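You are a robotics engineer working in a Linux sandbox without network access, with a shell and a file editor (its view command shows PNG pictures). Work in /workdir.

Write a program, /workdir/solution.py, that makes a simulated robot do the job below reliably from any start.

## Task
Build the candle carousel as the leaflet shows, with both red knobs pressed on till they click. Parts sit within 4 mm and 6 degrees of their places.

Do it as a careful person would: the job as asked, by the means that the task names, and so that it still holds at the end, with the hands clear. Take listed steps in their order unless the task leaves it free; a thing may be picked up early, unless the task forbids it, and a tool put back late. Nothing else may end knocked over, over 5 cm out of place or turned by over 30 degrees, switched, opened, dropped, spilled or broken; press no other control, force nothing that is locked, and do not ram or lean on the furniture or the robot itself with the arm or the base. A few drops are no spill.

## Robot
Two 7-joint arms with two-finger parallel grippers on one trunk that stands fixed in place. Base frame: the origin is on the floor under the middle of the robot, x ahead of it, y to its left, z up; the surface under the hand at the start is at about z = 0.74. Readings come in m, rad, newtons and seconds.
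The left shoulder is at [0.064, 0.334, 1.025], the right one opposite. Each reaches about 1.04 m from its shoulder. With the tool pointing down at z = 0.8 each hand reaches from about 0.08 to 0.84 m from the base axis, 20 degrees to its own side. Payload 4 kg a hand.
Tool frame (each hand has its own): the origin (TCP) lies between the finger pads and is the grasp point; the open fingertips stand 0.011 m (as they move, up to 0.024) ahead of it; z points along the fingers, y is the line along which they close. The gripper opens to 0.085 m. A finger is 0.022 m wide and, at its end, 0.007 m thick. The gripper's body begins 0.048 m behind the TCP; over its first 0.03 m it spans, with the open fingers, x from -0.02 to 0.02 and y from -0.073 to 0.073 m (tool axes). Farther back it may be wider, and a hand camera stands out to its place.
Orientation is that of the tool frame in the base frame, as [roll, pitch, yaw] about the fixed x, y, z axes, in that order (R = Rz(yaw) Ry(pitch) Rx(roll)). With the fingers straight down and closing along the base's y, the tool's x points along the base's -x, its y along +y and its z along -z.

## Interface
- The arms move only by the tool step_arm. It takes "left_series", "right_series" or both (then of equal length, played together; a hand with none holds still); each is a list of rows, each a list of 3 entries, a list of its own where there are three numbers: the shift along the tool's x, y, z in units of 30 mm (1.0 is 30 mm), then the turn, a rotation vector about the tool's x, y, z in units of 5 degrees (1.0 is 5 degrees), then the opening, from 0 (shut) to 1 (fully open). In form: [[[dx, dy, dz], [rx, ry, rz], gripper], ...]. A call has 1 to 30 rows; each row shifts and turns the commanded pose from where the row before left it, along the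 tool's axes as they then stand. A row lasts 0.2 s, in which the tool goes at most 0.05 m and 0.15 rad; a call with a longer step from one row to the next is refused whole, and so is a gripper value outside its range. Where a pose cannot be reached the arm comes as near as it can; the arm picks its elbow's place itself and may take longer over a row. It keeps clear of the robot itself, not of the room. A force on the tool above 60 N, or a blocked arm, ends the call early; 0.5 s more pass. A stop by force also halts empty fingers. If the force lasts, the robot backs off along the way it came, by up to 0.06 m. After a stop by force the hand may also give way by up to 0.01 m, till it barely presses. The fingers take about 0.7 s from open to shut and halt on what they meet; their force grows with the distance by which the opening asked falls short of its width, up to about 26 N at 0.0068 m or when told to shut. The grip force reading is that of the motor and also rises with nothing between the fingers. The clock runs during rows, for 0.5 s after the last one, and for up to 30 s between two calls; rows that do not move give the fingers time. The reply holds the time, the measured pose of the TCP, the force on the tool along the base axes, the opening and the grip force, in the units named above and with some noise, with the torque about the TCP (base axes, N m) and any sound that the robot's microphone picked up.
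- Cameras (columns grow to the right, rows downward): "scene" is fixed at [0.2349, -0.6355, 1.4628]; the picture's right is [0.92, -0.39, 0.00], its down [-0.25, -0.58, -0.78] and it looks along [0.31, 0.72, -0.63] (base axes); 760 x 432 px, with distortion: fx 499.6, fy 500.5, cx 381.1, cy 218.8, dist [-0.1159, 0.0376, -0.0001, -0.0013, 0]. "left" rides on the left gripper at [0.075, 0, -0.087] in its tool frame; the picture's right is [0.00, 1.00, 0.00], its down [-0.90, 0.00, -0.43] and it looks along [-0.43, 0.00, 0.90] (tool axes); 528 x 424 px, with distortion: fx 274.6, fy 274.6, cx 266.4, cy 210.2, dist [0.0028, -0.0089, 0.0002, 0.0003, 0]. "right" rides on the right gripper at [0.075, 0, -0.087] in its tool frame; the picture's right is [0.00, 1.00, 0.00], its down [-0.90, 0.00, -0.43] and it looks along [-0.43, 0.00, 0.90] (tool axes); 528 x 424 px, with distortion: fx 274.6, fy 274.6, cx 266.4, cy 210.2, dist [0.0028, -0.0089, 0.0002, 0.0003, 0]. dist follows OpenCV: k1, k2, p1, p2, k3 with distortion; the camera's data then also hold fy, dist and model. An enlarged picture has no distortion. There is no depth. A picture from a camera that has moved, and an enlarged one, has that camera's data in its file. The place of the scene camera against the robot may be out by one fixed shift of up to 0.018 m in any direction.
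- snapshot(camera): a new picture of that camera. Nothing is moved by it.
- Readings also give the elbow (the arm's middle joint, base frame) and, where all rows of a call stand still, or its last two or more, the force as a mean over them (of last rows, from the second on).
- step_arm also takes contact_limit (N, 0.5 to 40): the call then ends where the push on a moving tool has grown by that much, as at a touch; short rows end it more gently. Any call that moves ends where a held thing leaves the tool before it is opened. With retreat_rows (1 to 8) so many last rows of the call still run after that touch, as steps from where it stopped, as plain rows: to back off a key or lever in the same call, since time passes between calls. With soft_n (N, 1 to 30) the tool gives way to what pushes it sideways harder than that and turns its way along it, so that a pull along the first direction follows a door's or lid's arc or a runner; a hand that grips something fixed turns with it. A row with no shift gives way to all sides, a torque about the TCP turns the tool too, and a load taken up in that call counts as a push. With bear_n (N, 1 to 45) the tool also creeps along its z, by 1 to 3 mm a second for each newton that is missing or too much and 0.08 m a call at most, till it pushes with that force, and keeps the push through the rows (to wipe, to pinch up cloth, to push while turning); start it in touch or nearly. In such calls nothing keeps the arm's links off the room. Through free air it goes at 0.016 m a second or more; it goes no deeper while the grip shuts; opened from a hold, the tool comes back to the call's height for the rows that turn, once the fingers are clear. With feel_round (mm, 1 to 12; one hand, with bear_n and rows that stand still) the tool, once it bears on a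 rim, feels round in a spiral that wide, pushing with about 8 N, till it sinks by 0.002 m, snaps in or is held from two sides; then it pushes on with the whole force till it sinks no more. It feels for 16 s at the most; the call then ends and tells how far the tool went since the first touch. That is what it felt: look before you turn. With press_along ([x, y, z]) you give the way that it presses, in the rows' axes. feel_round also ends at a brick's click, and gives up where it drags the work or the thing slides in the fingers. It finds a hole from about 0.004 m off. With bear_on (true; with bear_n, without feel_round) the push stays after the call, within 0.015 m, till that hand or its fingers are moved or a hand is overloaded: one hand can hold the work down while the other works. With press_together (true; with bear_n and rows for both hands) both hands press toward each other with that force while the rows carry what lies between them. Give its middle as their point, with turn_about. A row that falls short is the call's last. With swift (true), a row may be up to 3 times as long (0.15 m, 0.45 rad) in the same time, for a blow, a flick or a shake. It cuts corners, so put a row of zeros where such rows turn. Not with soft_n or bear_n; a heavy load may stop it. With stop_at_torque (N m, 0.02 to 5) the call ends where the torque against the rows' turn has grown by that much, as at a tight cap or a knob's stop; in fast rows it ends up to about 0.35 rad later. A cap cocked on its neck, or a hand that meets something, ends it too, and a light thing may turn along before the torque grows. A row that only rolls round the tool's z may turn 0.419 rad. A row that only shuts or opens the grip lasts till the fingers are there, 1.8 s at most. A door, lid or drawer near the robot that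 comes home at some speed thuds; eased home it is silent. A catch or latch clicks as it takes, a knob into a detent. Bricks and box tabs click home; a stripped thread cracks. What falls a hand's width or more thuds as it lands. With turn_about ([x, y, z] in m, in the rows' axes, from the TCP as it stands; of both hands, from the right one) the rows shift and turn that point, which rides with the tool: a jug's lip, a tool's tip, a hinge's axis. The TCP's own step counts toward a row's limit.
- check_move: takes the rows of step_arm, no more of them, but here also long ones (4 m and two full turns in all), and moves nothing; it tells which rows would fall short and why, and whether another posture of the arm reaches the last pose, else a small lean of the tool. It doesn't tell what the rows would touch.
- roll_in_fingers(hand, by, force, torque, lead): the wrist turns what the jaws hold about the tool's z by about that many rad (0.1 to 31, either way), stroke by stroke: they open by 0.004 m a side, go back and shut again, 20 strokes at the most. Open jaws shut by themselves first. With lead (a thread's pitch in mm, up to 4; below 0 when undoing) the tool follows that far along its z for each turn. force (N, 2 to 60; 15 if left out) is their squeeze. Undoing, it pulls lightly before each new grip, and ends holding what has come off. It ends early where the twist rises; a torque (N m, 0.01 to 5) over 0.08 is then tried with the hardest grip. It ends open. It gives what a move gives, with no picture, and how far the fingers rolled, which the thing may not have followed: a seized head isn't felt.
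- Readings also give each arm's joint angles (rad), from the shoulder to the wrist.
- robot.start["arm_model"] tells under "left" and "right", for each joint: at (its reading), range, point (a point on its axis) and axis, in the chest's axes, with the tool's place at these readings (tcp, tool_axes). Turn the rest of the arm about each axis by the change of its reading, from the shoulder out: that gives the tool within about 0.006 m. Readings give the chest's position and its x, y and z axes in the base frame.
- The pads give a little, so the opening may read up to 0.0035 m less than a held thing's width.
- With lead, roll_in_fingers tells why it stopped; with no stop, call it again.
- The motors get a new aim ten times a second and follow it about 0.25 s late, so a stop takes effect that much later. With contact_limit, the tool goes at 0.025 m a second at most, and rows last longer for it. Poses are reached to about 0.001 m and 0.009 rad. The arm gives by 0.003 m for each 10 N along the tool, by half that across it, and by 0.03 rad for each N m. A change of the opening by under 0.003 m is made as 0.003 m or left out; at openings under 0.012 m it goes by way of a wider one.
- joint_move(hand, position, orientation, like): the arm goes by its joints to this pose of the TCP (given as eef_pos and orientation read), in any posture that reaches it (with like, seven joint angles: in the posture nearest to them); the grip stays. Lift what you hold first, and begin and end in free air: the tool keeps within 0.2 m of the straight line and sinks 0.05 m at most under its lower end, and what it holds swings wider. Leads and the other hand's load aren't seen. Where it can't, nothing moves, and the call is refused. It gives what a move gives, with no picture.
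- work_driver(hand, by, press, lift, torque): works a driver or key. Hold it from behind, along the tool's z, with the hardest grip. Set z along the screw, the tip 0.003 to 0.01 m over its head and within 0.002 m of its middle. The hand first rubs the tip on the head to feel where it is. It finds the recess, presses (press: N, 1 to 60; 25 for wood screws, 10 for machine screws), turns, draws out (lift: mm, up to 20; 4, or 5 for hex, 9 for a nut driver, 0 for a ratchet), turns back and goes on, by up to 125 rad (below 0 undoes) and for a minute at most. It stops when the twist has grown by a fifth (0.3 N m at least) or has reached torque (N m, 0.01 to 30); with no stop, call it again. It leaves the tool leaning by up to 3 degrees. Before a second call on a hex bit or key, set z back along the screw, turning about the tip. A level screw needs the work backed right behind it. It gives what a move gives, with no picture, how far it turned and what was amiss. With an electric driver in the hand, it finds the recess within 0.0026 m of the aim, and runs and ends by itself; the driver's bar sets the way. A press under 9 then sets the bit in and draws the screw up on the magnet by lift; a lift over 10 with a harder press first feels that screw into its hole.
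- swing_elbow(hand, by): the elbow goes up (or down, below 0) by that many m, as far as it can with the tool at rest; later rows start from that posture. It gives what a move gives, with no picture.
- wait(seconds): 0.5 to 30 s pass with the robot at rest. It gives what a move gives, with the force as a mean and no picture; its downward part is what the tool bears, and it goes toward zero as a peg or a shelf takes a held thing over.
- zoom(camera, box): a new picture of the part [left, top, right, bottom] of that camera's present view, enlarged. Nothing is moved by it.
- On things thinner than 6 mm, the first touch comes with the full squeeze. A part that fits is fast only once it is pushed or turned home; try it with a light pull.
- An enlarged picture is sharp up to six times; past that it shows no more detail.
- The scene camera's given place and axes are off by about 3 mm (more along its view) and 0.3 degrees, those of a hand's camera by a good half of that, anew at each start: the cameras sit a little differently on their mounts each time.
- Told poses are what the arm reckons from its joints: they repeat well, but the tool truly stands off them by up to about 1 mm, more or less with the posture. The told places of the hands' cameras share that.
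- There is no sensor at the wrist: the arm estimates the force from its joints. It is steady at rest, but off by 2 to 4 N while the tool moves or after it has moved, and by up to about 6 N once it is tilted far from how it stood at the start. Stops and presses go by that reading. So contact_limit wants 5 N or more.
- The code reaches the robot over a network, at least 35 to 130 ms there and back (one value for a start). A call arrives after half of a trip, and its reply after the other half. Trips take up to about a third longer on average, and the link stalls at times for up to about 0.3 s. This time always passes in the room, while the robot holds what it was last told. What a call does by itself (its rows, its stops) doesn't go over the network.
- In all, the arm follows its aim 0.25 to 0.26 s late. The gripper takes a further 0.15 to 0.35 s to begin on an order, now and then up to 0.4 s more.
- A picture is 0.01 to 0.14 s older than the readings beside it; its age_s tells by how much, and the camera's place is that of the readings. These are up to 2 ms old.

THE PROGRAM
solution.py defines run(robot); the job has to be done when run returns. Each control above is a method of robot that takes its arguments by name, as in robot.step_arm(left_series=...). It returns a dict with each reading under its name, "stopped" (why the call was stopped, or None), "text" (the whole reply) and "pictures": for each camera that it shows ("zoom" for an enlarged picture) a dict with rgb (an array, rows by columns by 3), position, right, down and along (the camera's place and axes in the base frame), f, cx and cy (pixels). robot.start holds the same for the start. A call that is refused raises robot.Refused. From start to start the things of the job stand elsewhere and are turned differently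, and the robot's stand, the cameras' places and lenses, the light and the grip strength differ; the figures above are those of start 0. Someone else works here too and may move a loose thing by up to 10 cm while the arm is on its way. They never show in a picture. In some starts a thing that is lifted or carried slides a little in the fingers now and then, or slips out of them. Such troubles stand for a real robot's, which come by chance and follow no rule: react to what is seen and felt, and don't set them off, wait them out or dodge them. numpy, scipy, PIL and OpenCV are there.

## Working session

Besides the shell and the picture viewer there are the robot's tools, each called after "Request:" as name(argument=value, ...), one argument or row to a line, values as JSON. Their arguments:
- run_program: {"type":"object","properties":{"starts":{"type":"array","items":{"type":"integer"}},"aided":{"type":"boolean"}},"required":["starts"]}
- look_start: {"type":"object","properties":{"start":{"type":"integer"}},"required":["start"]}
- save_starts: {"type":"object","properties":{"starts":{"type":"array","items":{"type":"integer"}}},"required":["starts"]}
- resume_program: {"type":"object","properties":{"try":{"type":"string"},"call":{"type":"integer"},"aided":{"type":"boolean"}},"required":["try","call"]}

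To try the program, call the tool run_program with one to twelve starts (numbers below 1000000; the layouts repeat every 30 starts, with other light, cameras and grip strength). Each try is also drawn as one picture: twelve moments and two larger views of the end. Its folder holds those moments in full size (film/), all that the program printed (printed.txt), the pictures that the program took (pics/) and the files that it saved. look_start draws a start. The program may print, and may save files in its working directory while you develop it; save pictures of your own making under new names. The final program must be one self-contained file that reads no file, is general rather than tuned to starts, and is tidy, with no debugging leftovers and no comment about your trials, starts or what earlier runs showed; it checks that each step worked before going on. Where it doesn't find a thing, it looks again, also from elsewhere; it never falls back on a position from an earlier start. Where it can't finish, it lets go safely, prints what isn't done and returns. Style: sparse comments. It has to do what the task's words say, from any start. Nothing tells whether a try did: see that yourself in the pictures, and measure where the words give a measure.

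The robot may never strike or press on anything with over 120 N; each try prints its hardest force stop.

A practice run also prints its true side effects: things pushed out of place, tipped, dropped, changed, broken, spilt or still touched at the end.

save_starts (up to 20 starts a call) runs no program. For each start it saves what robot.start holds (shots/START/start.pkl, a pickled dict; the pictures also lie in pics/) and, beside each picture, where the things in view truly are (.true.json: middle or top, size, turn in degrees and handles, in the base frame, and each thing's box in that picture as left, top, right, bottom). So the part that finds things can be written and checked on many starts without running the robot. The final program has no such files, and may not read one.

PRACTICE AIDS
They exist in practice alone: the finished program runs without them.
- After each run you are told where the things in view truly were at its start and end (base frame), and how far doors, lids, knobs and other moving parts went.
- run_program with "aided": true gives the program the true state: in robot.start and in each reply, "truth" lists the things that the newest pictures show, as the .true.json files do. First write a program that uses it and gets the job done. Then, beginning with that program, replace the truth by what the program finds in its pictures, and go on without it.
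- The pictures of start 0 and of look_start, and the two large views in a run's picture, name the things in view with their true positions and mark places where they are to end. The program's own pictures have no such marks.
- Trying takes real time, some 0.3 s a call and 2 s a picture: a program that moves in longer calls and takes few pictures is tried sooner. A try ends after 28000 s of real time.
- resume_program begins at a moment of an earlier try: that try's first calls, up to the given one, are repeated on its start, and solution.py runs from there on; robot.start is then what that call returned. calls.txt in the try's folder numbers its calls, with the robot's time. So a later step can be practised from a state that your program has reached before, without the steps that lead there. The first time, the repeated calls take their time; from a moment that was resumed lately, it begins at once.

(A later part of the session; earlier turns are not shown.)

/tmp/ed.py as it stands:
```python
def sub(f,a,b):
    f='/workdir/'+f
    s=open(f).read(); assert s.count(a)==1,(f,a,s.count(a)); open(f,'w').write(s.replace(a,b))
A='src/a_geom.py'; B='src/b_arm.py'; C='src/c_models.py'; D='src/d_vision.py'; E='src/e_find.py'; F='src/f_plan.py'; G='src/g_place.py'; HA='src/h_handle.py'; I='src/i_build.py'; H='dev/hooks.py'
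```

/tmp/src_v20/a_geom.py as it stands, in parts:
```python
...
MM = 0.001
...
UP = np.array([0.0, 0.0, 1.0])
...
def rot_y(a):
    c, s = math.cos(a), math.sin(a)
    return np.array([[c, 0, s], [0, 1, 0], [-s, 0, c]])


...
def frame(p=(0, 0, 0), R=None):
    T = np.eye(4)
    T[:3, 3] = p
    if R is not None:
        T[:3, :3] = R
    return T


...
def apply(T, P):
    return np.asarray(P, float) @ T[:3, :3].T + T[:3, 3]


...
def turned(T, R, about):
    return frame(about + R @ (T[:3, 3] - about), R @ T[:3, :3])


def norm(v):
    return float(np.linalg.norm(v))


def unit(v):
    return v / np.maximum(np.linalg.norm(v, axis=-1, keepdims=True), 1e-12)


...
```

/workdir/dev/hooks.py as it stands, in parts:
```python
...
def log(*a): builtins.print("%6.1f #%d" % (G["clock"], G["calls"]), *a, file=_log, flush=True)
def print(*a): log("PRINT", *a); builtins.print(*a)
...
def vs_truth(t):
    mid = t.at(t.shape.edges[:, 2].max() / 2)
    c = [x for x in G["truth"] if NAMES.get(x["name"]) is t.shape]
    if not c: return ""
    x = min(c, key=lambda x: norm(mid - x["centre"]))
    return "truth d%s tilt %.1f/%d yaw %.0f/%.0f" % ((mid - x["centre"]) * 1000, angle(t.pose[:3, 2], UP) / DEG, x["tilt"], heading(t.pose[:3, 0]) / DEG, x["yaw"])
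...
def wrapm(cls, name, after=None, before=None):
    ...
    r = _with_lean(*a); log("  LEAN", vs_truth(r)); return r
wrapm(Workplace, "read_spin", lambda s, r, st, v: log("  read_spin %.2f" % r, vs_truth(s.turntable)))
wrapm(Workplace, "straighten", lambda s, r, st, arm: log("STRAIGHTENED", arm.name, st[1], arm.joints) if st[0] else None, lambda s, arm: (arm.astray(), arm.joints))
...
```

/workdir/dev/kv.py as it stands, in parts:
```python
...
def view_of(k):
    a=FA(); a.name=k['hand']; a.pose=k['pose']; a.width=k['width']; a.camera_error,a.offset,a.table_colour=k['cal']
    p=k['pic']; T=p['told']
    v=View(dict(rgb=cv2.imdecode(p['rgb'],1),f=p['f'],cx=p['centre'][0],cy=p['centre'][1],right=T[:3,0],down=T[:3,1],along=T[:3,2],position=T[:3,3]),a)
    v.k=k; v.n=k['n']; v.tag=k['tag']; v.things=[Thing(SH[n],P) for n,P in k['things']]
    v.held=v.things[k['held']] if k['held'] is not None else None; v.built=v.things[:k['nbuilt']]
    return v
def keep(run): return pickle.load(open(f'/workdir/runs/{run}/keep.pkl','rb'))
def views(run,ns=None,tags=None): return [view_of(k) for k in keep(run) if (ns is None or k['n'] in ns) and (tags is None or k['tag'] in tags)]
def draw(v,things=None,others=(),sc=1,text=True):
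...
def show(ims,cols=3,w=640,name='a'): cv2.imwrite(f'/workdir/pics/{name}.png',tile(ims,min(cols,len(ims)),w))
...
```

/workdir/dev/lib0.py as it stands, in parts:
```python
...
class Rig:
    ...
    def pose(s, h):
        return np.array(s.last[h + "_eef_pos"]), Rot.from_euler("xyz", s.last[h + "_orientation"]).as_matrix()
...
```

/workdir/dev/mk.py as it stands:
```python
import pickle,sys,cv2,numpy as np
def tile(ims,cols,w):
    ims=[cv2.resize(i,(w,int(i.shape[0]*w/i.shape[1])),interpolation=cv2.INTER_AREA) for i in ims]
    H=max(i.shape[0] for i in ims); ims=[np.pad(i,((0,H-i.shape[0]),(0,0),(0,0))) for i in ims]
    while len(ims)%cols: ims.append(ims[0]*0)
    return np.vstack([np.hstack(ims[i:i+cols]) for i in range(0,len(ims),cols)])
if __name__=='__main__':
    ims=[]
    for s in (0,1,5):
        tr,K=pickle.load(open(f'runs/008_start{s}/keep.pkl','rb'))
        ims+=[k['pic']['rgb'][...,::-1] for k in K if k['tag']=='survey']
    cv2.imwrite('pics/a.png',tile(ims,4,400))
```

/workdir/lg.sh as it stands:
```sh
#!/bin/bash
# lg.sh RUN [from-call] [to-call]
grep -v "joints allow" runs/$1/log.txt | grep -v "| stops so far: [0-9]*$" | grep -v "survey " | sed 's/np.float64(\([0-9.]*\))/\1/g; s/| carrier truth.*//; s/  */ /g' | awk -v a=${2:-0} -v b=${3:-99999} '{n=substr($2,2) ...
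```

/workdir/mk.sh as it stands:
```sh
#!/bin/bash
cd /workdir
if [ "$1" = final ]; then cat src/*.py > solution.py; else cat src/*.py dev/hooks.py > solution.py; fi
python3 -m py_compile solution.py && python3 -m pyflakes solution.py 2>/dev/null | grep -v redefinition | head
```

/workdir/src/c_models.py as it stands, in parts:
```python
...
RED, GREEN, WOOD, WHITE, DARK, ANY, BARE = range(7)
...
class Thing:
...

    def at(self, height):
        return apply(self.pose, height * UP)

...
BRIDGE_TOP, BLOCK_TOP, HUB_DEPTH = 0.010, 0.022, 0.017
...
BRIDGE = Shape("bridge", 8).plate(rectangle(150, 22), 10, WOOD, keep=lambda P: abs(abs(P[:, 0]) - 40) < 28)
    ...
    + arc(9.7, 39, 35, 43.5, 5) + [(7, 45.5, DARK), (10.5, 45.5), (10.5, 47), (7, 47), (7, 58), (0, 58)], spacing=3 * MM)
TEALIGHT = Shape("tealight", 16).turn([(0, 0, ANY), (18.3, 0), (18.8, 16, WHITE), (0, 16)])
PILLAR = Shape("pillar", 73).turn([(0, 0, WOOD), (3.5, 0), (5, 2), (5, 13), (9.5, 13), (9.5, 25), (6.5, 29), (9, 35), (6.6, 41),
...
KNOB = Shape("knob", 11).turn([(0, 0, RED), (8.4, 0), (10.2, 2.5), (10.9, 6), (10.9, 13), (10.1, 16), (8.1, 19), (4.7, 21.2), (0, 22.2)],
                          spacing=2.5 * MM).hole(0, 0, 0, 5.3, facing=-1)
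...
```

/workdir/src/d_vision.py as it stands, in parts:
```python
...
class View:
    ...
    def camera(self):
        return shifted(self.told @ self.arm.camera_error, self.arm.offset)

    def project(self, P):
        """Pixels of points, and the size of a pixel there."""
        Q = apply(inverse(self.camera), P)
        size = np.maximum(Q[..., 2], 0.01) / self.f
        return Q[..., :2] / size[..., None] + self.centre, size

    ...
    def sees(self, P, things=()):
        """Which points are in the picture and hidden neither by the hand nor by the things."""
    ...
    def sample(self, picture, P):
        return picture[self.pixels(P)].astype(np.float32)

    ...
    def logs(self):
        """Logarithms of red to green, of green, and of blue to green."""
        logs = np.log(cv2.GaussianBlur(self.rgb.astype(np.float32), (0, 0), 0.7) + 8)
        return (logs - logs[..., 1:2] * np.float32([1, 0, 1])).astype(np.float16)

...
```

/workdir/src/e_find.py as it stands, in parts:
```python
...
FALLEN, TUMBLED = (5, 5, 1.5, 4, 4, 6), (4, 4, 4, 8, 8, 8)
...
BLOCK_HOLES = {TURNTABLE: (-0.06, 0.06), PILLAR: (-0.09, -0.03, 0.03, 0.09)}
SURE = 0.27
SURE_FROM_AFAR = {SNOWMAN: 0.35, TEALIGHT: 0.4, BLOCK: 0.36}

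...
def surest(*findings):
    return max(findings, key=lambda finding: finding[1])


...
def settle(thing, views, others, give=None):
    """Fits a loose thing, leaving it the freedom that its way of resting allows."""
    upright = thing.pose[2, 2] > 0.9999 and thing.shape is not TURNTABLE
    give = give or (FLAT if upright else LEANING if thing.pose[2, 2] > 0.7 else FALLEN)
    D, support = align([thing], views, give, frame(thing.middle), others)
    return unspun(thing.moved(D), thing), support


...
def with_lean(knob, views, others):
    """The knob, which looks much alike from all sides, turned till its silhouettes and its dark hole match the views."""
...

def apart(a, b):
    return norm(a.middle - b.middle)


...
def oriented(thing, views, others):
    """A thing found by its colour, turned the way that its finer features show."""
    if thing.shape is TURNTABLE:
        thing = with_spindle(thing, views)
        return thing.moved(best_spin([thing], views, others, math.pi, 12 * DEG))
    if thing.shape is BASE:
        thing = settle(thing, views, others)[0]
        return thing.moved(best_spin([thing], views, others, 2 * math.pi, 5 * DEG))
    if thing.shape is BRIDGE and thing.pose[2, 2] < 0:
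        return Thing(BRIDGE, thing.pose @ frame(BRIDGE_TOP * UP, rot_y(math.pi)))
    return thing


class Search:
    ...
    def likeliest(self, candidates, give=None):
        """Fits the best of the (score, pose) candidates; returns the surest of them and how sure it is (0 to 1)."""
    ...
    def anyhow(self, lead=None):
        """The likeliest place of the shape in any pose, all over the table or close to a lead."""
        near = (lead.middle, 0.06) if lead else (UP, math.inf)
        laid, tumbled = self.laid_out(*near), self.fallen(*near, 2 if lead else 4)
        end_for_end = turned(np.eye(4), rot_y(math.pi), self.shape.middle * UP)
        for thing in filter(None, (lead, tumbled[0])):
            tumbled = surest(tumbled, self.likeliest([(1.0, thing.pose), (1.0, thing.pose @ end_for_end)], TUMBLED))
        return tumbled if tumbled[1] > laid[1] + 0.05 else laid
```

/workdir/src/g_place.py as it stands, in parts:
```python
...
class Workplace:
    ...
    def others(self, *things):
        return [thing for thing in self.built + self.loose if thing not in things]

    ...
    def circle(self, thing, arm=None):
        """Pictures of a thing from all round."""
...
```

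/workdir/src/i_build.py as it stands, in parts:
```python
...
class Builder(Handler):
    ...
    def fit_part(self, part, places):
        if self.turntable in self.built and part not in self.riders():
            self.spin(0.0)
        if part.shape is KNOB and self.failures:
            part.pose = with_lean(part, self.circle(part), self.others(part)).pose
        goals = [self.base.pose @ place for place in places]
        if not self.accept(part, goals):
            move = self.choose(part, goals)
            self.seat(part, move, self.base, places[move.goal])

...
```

```bash
cd /workdir && ./mk.sh; W=200 ./lg.sh 026_start64 | grep -v -E "cal |  ! |creep False|built check" | awk '/SEATED tree/{f=1} /SEATED pillar/{f=0} f' | cut -c1-175 | head -64
```

```text
 434.8 #217 SEATED tree
 434.8 #217 plan turntable left tilt -0 cost 0.23 goal 0 w6 cpu 0.0
 453.6 #225 jaws 0.0 -> 6.0 grip 37.4 dF [ 0. -0.2 -0.1]
 462.4 #228 jaws 28.0 -> 28.0 grip 0.1 dF [-0.1 0.3 0.4]
 465.6 #231 read_spin 0.83 truth d[-0.1 -0.6 -0.9] tilt 0.0/0 yaw -95/85
 465.6 #231 SPUN 0 truth d[-0.1 -0.6 -0.9] tilt 0.0/0 yaw -95/85
 465.6 #231 plan tealight left tilt -0 cost 0.00 goal 0 w38 cpu 0.0
 465.6 #231 plan tealight left tilt 15 cost 0.06 goal 5 w38 cpu 0.3
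 474.5 #234 STRAIGHTENED left [ 0.2 0.9 -0.7 0.9 0.6 1.5 2. ] [-0. 0.2 -0. 1.5 0. 1.4 -0. ]
 481.6 #237 confirm tealight 0.87 moved [-0.3 -0.2 0. ] 0.0 deg truth d[-0.5 -1.1 0. ] tilt 0.0/0 yaw -0/-43
 487.2 #241 jaws 34.5 -> 37.6 grip 8.5 dF [ 0.5 -0.1 0.3]
 493.1 #244 reply step_arm fake drop | FAKE left the tool
 493.1 #244 ! drive the tealight has slipped out of the fingers 
 493.1 #244 ! lower the tealight has slipped out of the fingers 
 493.1 #244 ! seat the tealight has slipped out of the fingers 
 493.1 #244 PRINT the tealight has slipped out of the fingers; going at it again
 543.1 #276 read_spin 0.84 truth d[ 0.2 -0.4 -0.7] tilt 0.0/0 yaw -95/85
 543.1 #276 locate tealight 13 sure 0.70 (array([530.3, 207.7, 756. ]), 'truth d[ 0.3 -0.3 -0. ] tilt 0.0/180 yaw -0/125')
 568.8 #283 ! drive the left hand finds no free way 
 577.8 #287 locate tealight 17 sure 0.69 (array([529.8, 208.1, 754.9]), 'truth d[ 0. -0.5 -1.1] tilt 4.2/180 yaw -135/125')
 577.8 #287 SURVEY changed: [] views 75
 577.8 #287 SPUN 0 truth d[ 0.2 -0.4 -0.7] tilt 0.0/0 yaw -95/85
 577.8 #287 plan tealight left tilt -0 cost 0.00 goal 0 w38 cpu 0.0
 577.8 #287 plan tealight left tilt -0 cost 0.01 goal 21 w38 cpu 0.3
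 592.3 #290 confirm tealight 0.68 moved [ 0.6 -5.4 -4.8] 3.6 deg truth d[ 0.4 -5.4 -5.9] tilt 1.2/180 yaw -135/125
 597.7 #294 jaws 34.5 -> 37.6 grip 7.4 dF [-0.3 0.5 0.8]
 603.1 #298 measure tealight [0.9, 0.88, 0.95] in hand [ 4.9 -0. -7.3] [-0.2 5.6 0. ] carrier [ 0.1 -0. -0. ] 0.1 off seat [ 0.5 6.5 35.4] truth d[0.4 0.3 1.7] tilt 5.6/179 ya
 603.1 #298 ! lower the tealight has slid too far in the fingers 
 610.3 #301 reply step_arm stopped in row 15 (left hand): the force on the tool changed by as much as | 
 610.3 #301 creep True off [ 0.6 -0.3 7.8] dF [-1. 0.4 -0.6]
 611.5 #302 jaws 51.0 -> 50.8 grip 0.1 dF [ 0.5 -0.5 -1.2]
 614.5 #304 ! seat the tealight has slid too far in the fingers 
 614.5 #304 PRINT the tealight has slid too far in the fingers; going at it again
 614.5 #304 SPUN 0 truth d[ 0.3 -0.5 -0.7] tilt 0.0/0 yaw -95/85
 614.5 #304 plan tealight left tilt -0 cost 0.00 goal 0 w38 cpu 0.0
 614.5 #304 plan tealight right tilt 15 cost 0.06 goal 21 w38 cpu 0.4
 630.2 #310 confirm tealight 0.7 moved [ 4.6 -3. -7.4] 1.2 deg 
 635.5 #314 jaws 34.5 -> 37.6 grip 9.8 dF [ 0. -0.1 0.3]
 641.9 #319 measure tealight [0.86, 0.84, 0.93] in hand [ 4.7 -0.5 -8. ] [ 0.7 3.1 -0.2] carrier [-0.4 -0.2 -0.4] -0.2 off seat [-6.5 2.5 35. ] truth d[-2.3 0. 1. ] tilt 3.3/1
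 641.9 #319 ! lower the tealight has slid too far in the fingers 
 649.9 #322 reply step_arm stopped in row 16 (right hand): the force on the tool changed by as much as | 
 649.9 #322 creep True off [-0.3 0.1 6.5] dF [ 0.9 -0.4 -1.5]
 651.1 #323 jaws 51.0 -> 50.8 grip 0.0 dF [ 0.2 0.2 -0.5]
 654.1 #325 ! seat the tealight has slid too far in the fingers 
 654.1 #325 PRINT the tealight has slid too far in the fingers; going at it again
 654.1 #325 SPUN 0 truth d[-0.1 -0.7 -1. ] tilt 0.0/0 yaw -95/85
 654.1 #325 plan tealight left tilt -0 cost 0.00 goal 0 w38 cpu 0.0
 654.1 #325 plan tealight left tilt 15 cost 0.08 goal 21 w38 cpu 0.4
 665.5 #329 STRAIGHTENED right [ 0.7 1.2 -0.7 0.8 1. 1.3 1.6] [-0. 0.2 -0.1 1.5 0. 1.4 -0. ]
 681.2 #338 look_round True tealight [538. 200.8 740. ] 
 681.2 #338 ! confirm the tealight is not where it was expected [0.53, 0.53, 0.58, 0.59]
 681.2 #338 ! grasp the tealight is not where it was expected 
 681.2 #338 ! seat the tealight is not where it was expected 
 681.2 #338 PRINT the tealight is not where it was expected; going at it again
 681.2 #338 SPUN 0 
 681.2 #338 plan tealight left tilt -0 cost 0.00 goal 0 w38 cpu 0.1
 681.2 #338 plan tealight right tilt 15 cost 0.06 goal 6 w38 cpu 0.4
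 695.8 #343 confirm tealight 0.8 moved [-0.9 -1. -0. ] 0.0 deg 
 701.3 #347 jaws 34.5 -> 37.6 grip 8.2 dF [-0.1 0.1 -0.3]
 706.1 #351 measure tealight [0.84, 0.83, 0.93] in hand [ 0.7 -0.6 -2.1] [ 0.3 3.2 -0.1] carrier [-0.1 -0. 0.1] -0.0 off seat [-1.9 0.2 29.8] truth d[-2.7 -0.3 1.9] tilt 3.1/1
 707.8 #353 measure tealight [0.89, 0.87, 0.86] in hand [-0.2 0.2 0.1] [ 0.3 0.2 -0.1] carrier [ 0.1 -0.1 0. ] -0.1 off seat [ 0. -0.2 13. ] truth d[-2. 0.3 1.2] tilt 0.4/177 
 713.7 #358 measure tealight [0.89, 0.89, 0.85] in hand [0.3 0.3 0.1] [-1. -6.7 0.2] carrier [-0.1 0.2 -0. ] 0.0 off seat [ 1.8 0. 12.9] truth d[-2.3 -0. 1. ] tilt 6.8/169 yaw
 718.6 #361 jaws 51.0 -> 51.6 grip 0.1 dF [ 2.3 0.9 -4.4]
 721.4 #364 confirm tealight 0.85 moved [ 0.9 -0.1 1.8] 7.6 deg truth d[ 0.8 -0.3 -1. ] tilt 7.6/170 yaw -7/121
```

```bash
cd /workdir && W=200 ./lg.sh 026_start64 | grep -E "confirm tealight|locate tealight" | cut -c1-175 | tail -n +7; python3 - <<'E'
import sys; sys.path.insert(0,'dev')
from kv import *
ims=[]
for v in views('026_start64',{237,280,282,287,290,343,364,310}):
    ims.append(draw(v,[],sc=2))
show(ims,4,480)
E
```

```text
 721.4 #364 confirm tealight 0.85 moved [ 0.9 -0.1 1.8] 7.6 deg truth d[ 0.8 -0.3 -1. ] tilt 7.6/170 yaw -7/121
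 729.8 #368 confirm tealight 0.93 moved [-1.3 0.9 0.8] 6.1 deg truth d[ 0.1 0.1 -0. ] tilt 12.6/170 yaw -7/121
 785.6 #404 locate tealight 13 sure 0.69 (array([565.6, 142.5, 774.9]), 'truth d[-0.2 0. -1.1] tilt 4.0/180 yaw -152/121')
 827.1 #416 locate tealight 18 sure 0.69 (array([566.5, 142.2, 775.1]), 'truth d[ 0. -0.1 -0.9] tilt 4.0/180 yaw 123/121')
 850.0 #419 confirm tealight 0.79 moved [-0.8 0.2 -0. ] 0.0 deg truth d[ 0.4 -0.9 -0. ] tilt 0.0/0 yaw 0/17
 919.4 #464 locate tealight 13 sure 0.66 (array([500.2, 33.8, 756. ]), 'truth d[ 0.2 -1.2 0. ] tilt 0.0/0 yaw -0/24')
 958.4 #477 locate tealight 18 sure 0.70 (array([500.1, 33.9, 756. ]), 'truth d[ 0.1 -1.1 0. ] tilt 0.0/0 yaw 0/24')
 978.6 #480 confirm tealight 0.83 moved [-0. -0. -0.] 0.0 deg truth d[ 0.1 -1.1 0. ] tilt 0.0/0 yaw 0/24
 997.2 #496 confirm tealight 0.95 moved [-0.9 -0.8 1.3] 0.3 deg truth d[-0.6 -1.7 1.7] tilt 0.3/0 yaw 7/30
```

View /workdir/pics/a.png

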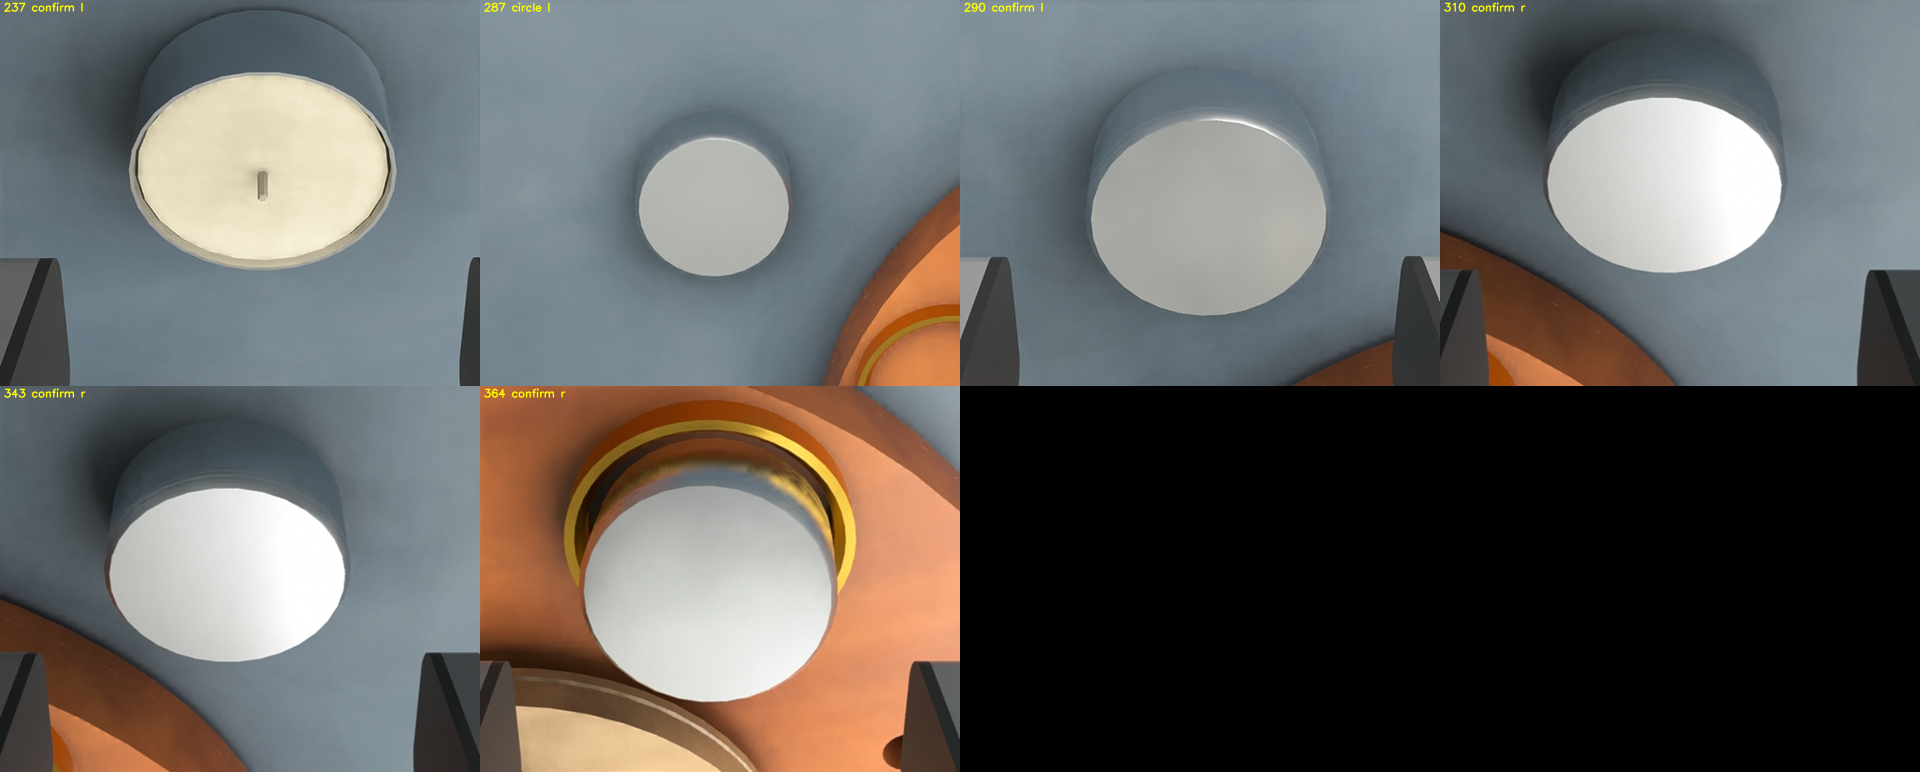

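```bash
cd /workdir && PYTHONPATH=/tmp python3 - <<'E'
from ed import *
sub(E,'''def apart(a, b):''','''def with_wick(tealight, views, others):
    """The tealight, whose tin looks much like its wax, turned over if the views put the wick on its other face."""
    patch, height, vote = np.mgrid[-4:4:33j, -4:4:33j, 0:1].reshape(3, -1).T * MM, TEALIGHT.middle * UP, 0.0
    for view in views:
        facing = tealight.pose[:3, 2] @ unit(view.camera[:3, 3] - tealight.middle)
        P = apply(tealight.pose, patch + (facing > 0) * height)
        if abs(facing) > 0.25 and view.sees(P, others).all():
            light = view.sample(view.logs[..., 1], P)
            vote += facing * np.sign(np.median(light) - light.min() - WICK)
    return tealight if vote >= 0 else settle(tealight.upended(height / 2), views, others)[0]


def apart(a, b):''')
sub(E,'SURE = 0.27\n','SURE, WICK = 0.27, 0.1\n')
sub(C,'''    def at(self, height):''','''    def upended(self, about):
        return Thing(self.shape, self.pose @ turned(np.eye(4), rot_y(math.pi), about))

    def at(self, height):''')
sub(E,'''        end_for_end = turned(np.eye(4), rot_y(math.pi), self.shape.middle * UP)
        for thing in filter(None, (lead, tumbled[0])):
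            tumbled = surest(tumbled, self.likeliest([(1.0, thing.pose), (1.0, thing.pose @ end_for_end)], TUMBLED))
''','''        for thing in filter(None, (lead, tumbled[0])):
            either_way = [(1.0, thing.pose), (1.0, thing.upended(self.shape.middle * UP).pose)]
            tumbled = surest(tumbled, self.likeliest(either_way, TUMBLED))
''')
sub(E,'return Thing(BRIDGE, thing.pose @ frame(BRIDGE_TOP * UP, rot_y(math.pi)))','return thing.upended(BRIDGE_TOP / 2 * UP)')
sub(C,'[(0, 0, ANY), (18.3, 0), (18.8, 16, WHITE), (0, 16)]','[(0, 0, ANY), (17.7, 0), (18.4, 0.9), (18.8, 16, WHITE), (0, 16)]')
sub(I,'''        if part.shape is KNOB and self.failures:
            part.pose = with_lean(part, self.circle(part), self.others(part)).pose
''','''        if part.shape in (KNOB, TEALIGHT) and self.failures:
            read = with_lean if part.shape is KNOB else with_wick
            part.pose = read(part, self.circle(part), self.others(part)).pose
''')
sub(H,'''wrapm(Workplace, "read_spin"''','''_with_wick = with_wick
def with_wick(*a):
    r = _with_wick(*a); log("  WICK", vs_truth(r)); return r
wrapm(Workplace, "read_spin"''')
E
cat > dev/w1.py <<'E'
from u1 import *
res={}
for f in sorted(glob.glob('/workdir/runs/02[1-9]*/keep.pkl')+glob.glob('/workdir/runs/01[57]*/keep.pkl'))[int(sys.argv[1])::2]:
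    run=f.split('/')[3]
    for k in keep(run):
        if k['tag']!='circle': continue
        xs=[x for x in k['truth'] if x['name']=='carousel tealight' and (x['tilt']<8 or x['tilt']>168)]
        if not xs: continue
        v=view_of(k)
        for x in xs:
            c=np.array(x['centre'])
            for t in v.things:
                if t.shape is TEALIGHT and t.pose[2,2]>0.98 and norm(t.at(0.008)-c)<0.006:
                    P=apply(t.pose,np.mgrid[-4:4:33j,-4:4:33j,0:1].reshape(3,-1).T*MM+0.016*UP)
                    if v.sees(P,[o for o in v.things if o is not t]).all():
                        l=v.sample(v.logs[...,1],P); res.setdefault((x['tilt']>90,v.project(P)[1][0]<0.00035),[]).append(np.median(l)-l.min())
for k,a in res.items(): print('upside' if k[0] else 'upright','close' if k[1] else 'far',len(a),np.percentile(a,[0,2,10,50,90,100]))
E
cd dev; OMP_NUM_THREADS=1 python3 w1.py 0 & OMP_NUM_THREADS=1 python3 w1.py 1; wait
```

```text
upright far 123 [0.02 0.03 0.23 0.41 0.73 0.83]
upright close 78 [0.03 0.26 0.31 0.63 0.88 1.  ]
upside far 14 [0.   0.   0.   0.01 0.02 0.02]
upside close 4 [0.02 0.02 0.02 0.03 0.04 0.04]
upright far 306 [0.05 0.13 0.19 0.45 0.7  0.84]
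upright close 284 [0.07 0.11 0.23 0.52 0.81 0.95]
```

```bash
cd /workdir && cat mk.sh && cat dev/hooks.py && wc -l src/*.py
```

```text
#!/bin/bash
cd /workdir
if [ "$1" = final ]; then cat src/*.py > solution.py; else cat src/*.py dev/hooks.py > solution.py; fi
python3 -m py_compile solution.py && python3 -m pyflakes solution.py 2>/dev/null | grep -v redefinition | head


# ======== development hooks
import builtins, pickle, time, traceback
_log = open("log.txt", "w")
np.set_printoptions(precision=1, suppress=True, linewidth=220)
G = dict(clock=0.0, truth=[], calls=0, B=None, text="")
KEEP = []
NAMES = {'carousel base': BASE, 'carousel turntable': TURNTABLE, 'turned fir tree': TREE, 'turned snowman': SNOWMAN, 'carousel pillar': PILLAR,
         'carousel bridge': BRIDGE, 'carousel fan': FAN, 'carousel tealight': TEALIGHT, 'ball knob': KNOB, 'spindle block': BLOCK}
def log(*a): builtins.print("%6.1f #%d" % (G["clock"], G["calls"]), *a, file=_log, flush=True)
def print(*a): log("PRINT", *a); builtins.print(*a)
class Spy:
    def __init__(s, r): s.r = r; s.start = r.start; s.Refused = r.Refused
    def __getattr__(s, n):
        f = getattr(s.r, n)
        def call(**k):
            fake = False
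            if n == "step_arm" and G.get("drop") is not None:
                key = G["droparm"].name + "_series"
                if key in k:
                    rows = k[key]
                    if G["drop"] < len(rows):
                        wide = (G["droparm"].width + 0.012) / 0.085
                        k[key] = [[r[0], r[1], r[2] if i < G["drop"] else wide] for i, r in enumerate(rows[:G["drop"] + 3])]
                        k[key] = (k[key] + [[[0, 0, 0], [0, 0, 0], wide]] * 4)[:30]; fake = True; G["drop"] = None
                    else: G["drop"] -= len(rows)
            rep = f(**k)
            if fake: rep = dict(rep, text=rep["text"] + "\nFAKE left the tool", stopped="fake drop")
            G["calls"] += 1; G["clock"] = rep.get("clock", G["clock"]); G["rep"] = rep
            if n == "zoom": G["truth"] = rep.get("truth") or []
            extra = [l for l in rep["text"].split("\n") if not l.startswith(("clock", "left_", "right_", "chest", "stops so far", "stopped in")) and "joints allow" not in l] if n != "zoom" else []
            if rep.get("stopped") or any(l.strip() for l in extra): log("   reply", n, (rep.get("stopped") or "")[:75], "|", " / ".join(extra)[:400])
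            return rep
        return call
def vs_truth(t):
    mid = t.at(t.shape.edges[:, 2].max() / 2)
    c = [x for x in G["truth"] if NAMES.get(x["name"]) is t.shape]
    if not c: return ""
    x = min(c, key=lambda x: norm(mid - x["centre"]))
    return "truth d%s tilt %.1f/%d yaw %.0f/%.0f" % ((mid - x["centre"]) * 1000, angle(t.pose[:3, 2], UP) / DEG, x["tilt"], heading(t.pose[:3, 0]) / DEG, x["yaw"])
_picture = Arm.tile
def picture(self, low, high):
    v = _picture(self, low, high); B = G["B"]
    fr = sys._getframe(1)
    while fr.f_code.co_name in ("picture", "<listcomp>"): fr = fr.f_back
    v.k = dict(pic=dict(rgb=cv2.imencode(".png", v.rgb)[1], f=v.f, centre=v.centre, told=v.told), hand=self.name, pose=self.pose, width=self.width, n=G["calls"],
               clock=G["clock"], truth=G["truth"], tag=fr.f_code.co_name, arm=self)
    KEEP.append(v.k); G["view"] = v; note(v)
    return v
def note(v):
    B = G["B"]; a = v.arm
    v.k.update(cal=(a.camera_error, a.offset, a.table_colour), held=a.held and (B.built + B.loose).index(a.held),
               nbuilt=len(B.built), things=[(t.shape.name, t.pose) for t in B.built + B.loose])
import sys
Arm.tile = picture
def wrapm(cls, name, after=None, before=None):
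    f = getattr(cls, name)
    def g(self, *a, **k):
        st = before(self, *a, **k) if before else None
        try: r = f(self, *a, **k)
        except Trouble as e:
            log("   !", name, e, G["sups"][:8] if name in ("confirm", "measure") else ""); raise
        if after: after(self, r, st, *a, **k)
        return r
    setattr(cls, name, g)
_fit = fit
def fit(*a, **k):
    D, s = _fit(*a, **k); G.setdefault("sups", []).append(round(float(s), 2)); return D, s
wrapm(Search, "anyhow", lambda s, r, st, lead=None: log("  locate", s.shape.name, len(s.views), "sure %.2f" % r[1], r[0] and (r[0].middle * 1000, vs_truth(r[0]))))
_plan = plan
def plan(arms, part, *a, **k):
    t0 = time.process_time(); m = _plan(arms, part, *a, **k)
    log("plan", part.shape.name, m and "%s tilt %.0f cost %.2f goal %d" % (m.arm.name, math.asin(-m.hold.pose[2, 0]) / DEG, m.cost, m.goal) + ' w%.0f' % (m.hold.width * 1000), "cpu %.1f" % (time.process_time() - t0))
    return m
def b_confirm(s, arm, thing, *a): G["sups"] = []; return thing.pose
def a_confirm(s, r, st, arm, thing, *a):
    note(r); m = thing.shape.middle * UP
    log("  confirm", thing.shape.name, G["sups"][-1], "moved", (thing.at(thing.shape.middle) - apply(st, m)) * 1000, "%.1f deg" % (gap(st, thing.pose)[1] / DEG), vs_truth(thing))
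wrapm(Workplace, "confirm", a_confirm, b_confirm)
def b_measure(s, arm, carrier, seat): G["sups"] = []; return arm.hold, carrier.pose
def a_measure(s, r, st, arm, carrier, seat):
    note(G["view"]); p = arm.held; h = GRIPS[p.shape].height * UP
    seat = carrier.pose @ inverse(st[1]) @ seat
    log("  measure", p.shape.name, G["sups"], "in hand", (apply(arm.hold, h) - apply(st[0], h)) * 1000, rotvec(arm.hold[:3, :3] @ st[0][:3, :3].T) / DEG,
        "carrier", (carrier.pose - st[1])[:3, 3] * 1000, "%.1f" % (wrap(heading(carrier.pose[:3, 0]) - heading(st[1][:3, 0])) / DEG),
        "off seat", (p.pose - seat)[:3, 3] * 1000, vs_truth(p), "| carrier", vs_truth(carrier) if carrier is not FLOOR else "")
wrapm(Handler, "measure", a_measure, b_measure)
def a_survey(s, r, st, *a):
    for t in s.built + s.loose: log("  survey", t.shape.name, t.pose[:3, 3] * 1000, "tilt %.0f" % (angle(t.pose[:3, 2], UP) / DEG))
    log("  SURVEY changed:", [(t.shape.name, "MISSING" if t.pose[2, 3] < 0 else "%s %.0f" % (t.pose[:3, 3] * 1000, angle(t.pose[:3, 2], UP) / DEG)) for t in s.built + s.loose if t.pose[2, 3] < 0 or (st[t][2, 3] > 0 and gap(st[t], t.pose)[0] > 0.004)], "views", len(KEEP))
wrapm(Workplace, "survey", a_survey, lambda s, *a: {t: t.pose for t in s.built + s.loose})
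_recheck = recheck
def recheck(thing, views, others, give=None, *a):
    r = _recheck(thing, views, others, give, *a)
    if give is SEATED and len(views) > 1: log("  built check", thing.shape.name, "%.2f" % r[1], (r[0].middle - thing.middle) * 1000)
    return r
_with_lean = with_lean
def with_lean(*a):
    r = _with_lean(*a); log("  LEAN", vs_truth(r)); return r
_with_wick = with_wick
def with_wick(*a):
    r = _with_wick(*a); log("  WICK", vs_truth(r)); return r
wrapm(Workplace, "read_spin", lambda s, r, st, v: log("  read_spin %.2f" % r, vs_truth(s.turntable)))
wrapm(Workplace, "straighten", lambda s, r, st, arm: log("STRAIGHTENED", arm.name, st[1], arm.joints) if st[0] else None, lambda s, arm: (arm.astray(), arm.joints))
def a_cal(s, r, st):
    a_survey(s, r, {t: UNSEEN for t in s.built + s.loose})
    for a in s.arms: log("  cal", a.name, a.camera_error[:3, 3] * 1000, rotvec(a.camera_error[:3, :3]) * 1000, a.offset * 1000)
wrapm(Workplace, "first_survey", a_cal)
wrapm(Arm, "creep", lambda s, r, st, T, *a, **k: log("  creep", r, "off", (s.pose - T)[:3, 3] * 1000, "dF", s.force - st), lambda s, *a, **k: s.force)
wrapm(Arm, "jaws", lambda s, r, st, o: log("  jaws %.1f -> %.1f" % (o * 1000, s.width * 1000), "grip %.1f" % G["rep"].get(s.name + "_grasp_force", 0), "dF", s.force - st), lambda s, *a, **k: s.force)
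wrapm(Arm, "press", lambda s, r, st: log("  press", s.clicked, (s.pose - st)[:3, 3] * 1000, s.force, "trace", G.pop("trace")), lambda s: (G.update(trace=[], t0=s.pose), s.pose)[1])
wrapm(Arm, "read", lambda s, r, st, rep: G["trace"].append("%s %.0fN" % ((s.pose - G["t0"])[:3, 3] * 1000, s.force[2])) if "trace" in G else None)
wrapm(Workplace, "drive", lambda s, r, st, arm, goal, part=None: log("  drive", arm.name, goal[:3, 3] * 1000, "err", (arm.pose - goal)[:3, 3] * 1000, "%.1f deg" % (gap(arm.pose, goal)[1] / DEG), "dq7 %.2f" % (arm.joints[6] - arm.slack(goal)[1])) if VERBOSE else None)
wrapm(Builder, "accept", lambda s, r, st, part, *a: log("SEATED", part.shape.name) if r else None)
def b_seat(s, part, move, carrier, local):
    G["aim"] = carrier.pose @ local
    if part.shape.name in DROPS and part not in G.setdefault("dropped", []):
        G["dropped"].append(part); G["next_drop"] = True
wrapm(Builder, "seat", None, b_seat)
def a_grasp(s, r, st, arm, part, hold):
    if G.pop("next_drop", None):
        rng = np.random.default_rng(int(abs(arm.pose[0, 3]) * 1e7)); G["droparm"] = arm
        if rng.random() < NEAR: G["near"] = max(0.001, rng.uniform(-0.03, 0.11))
        else: G["drop"] = int(rng.integers(5, 30))
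def b_play(arm, poses, *a, **k):
    if G.get("near") and arm.held:
        seat = G["aim"] @ inverse(arm.hold)
        close = [i for i, T in enumerate(poses) if norm((T - seat)[:2, 3]) < G["near"] and (G["near"] > 0.002 or T[2, 3] - seat[2, 3] < GRIPS[arm.held.shape].entry + 0.023)]
        if close: log("DROP near %.0f mm, height %.0f" % (G["near"] * 1000, (poses[close[0]] - seat)[2, 3] * 1000)); G["drop"] = close[0]; G["near"] = None
wrapm(Arm, "play", None, b_play)
NEAR = 0.3
wrapm(Handler, "grasp", a_grasp)
wrapm(Handler, "lower", lambda *a: G.update(drop=None, near=None))
wrapm(Handler, "relay", lambda s, r, st, part, *a, **k: log("RELAY", part.shape.name, r))
wrapm(Handler, "slide_block", lambda s, r, st, part: log("SLIDE", r))
DROPS = []
ALL = [("pillar", "knob"), ("turntable", "knob"), ("snowman", "tealight", "bridge"), ("tree", "pillar", "fan")]
SETS = [("bridge", "knob"), ("turntable", "fan"), ("snowman", "tealight"), ("tree", "pillar"), ("knob", "fan"), ("turntable", "bridge")]
wrapm(Workplace, "look_round", lambda s, r, st, arm, t: (note(G["view"]), log("  look_round", r, t.shape.name, t.pose[:3, 3] * 1000, vs_truth(t))))
wrapm(Builder, "spin", lambda s, r, st, yaw: log("SPUN %.0f" % (yaw / DEG), vs_truth(s.riders()[0])))
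_with_nose = with_nose
def with_nose(*a):
    t = _with_nose(*a); log("  nose", vs_truth(t)); return t
_init = Workplace.__init__
def init(self, robot): _init(self, robot); G["B"] = self
Workplace.__init__ = init
VERBOSE = False
_run = run
def run(robot):
    if SETS:
        DROPS.extend(SETS[int(robot.start["pictures"]["scene"]["rgb"].sum()) % len(SETS)]); log("DROPS", DROPS)
    try: _run(Spy(robot))
    except Exception: log(traceback.format_exc()); builtins.print("CRASH", traceback.format_exc()[-300:])
    for k in KEEP:
        a = k.pop("arm")
        if k["tag"] in ("overview", "circle"): k["cal"] = (a.camera_error, a.offset, a.table_colour)
    pickle.dump(KEEP, open("keep.pkl", "wb"))
    import resource; log("END cpu %.0f" % time.process_time(), "rss", resource.getrusage(0).ru_maxrss // 1024)
  127 src/a_geom.py
  226 src/b_arm.py
  192 src/c_models.py
  236 src/d_vision.py
  306 src/e_find.py
  217 src/f_plan.py
  259 src/g_place.py
  192 src/h_handle.py
  230 src/i_build.py
 1985 total
```

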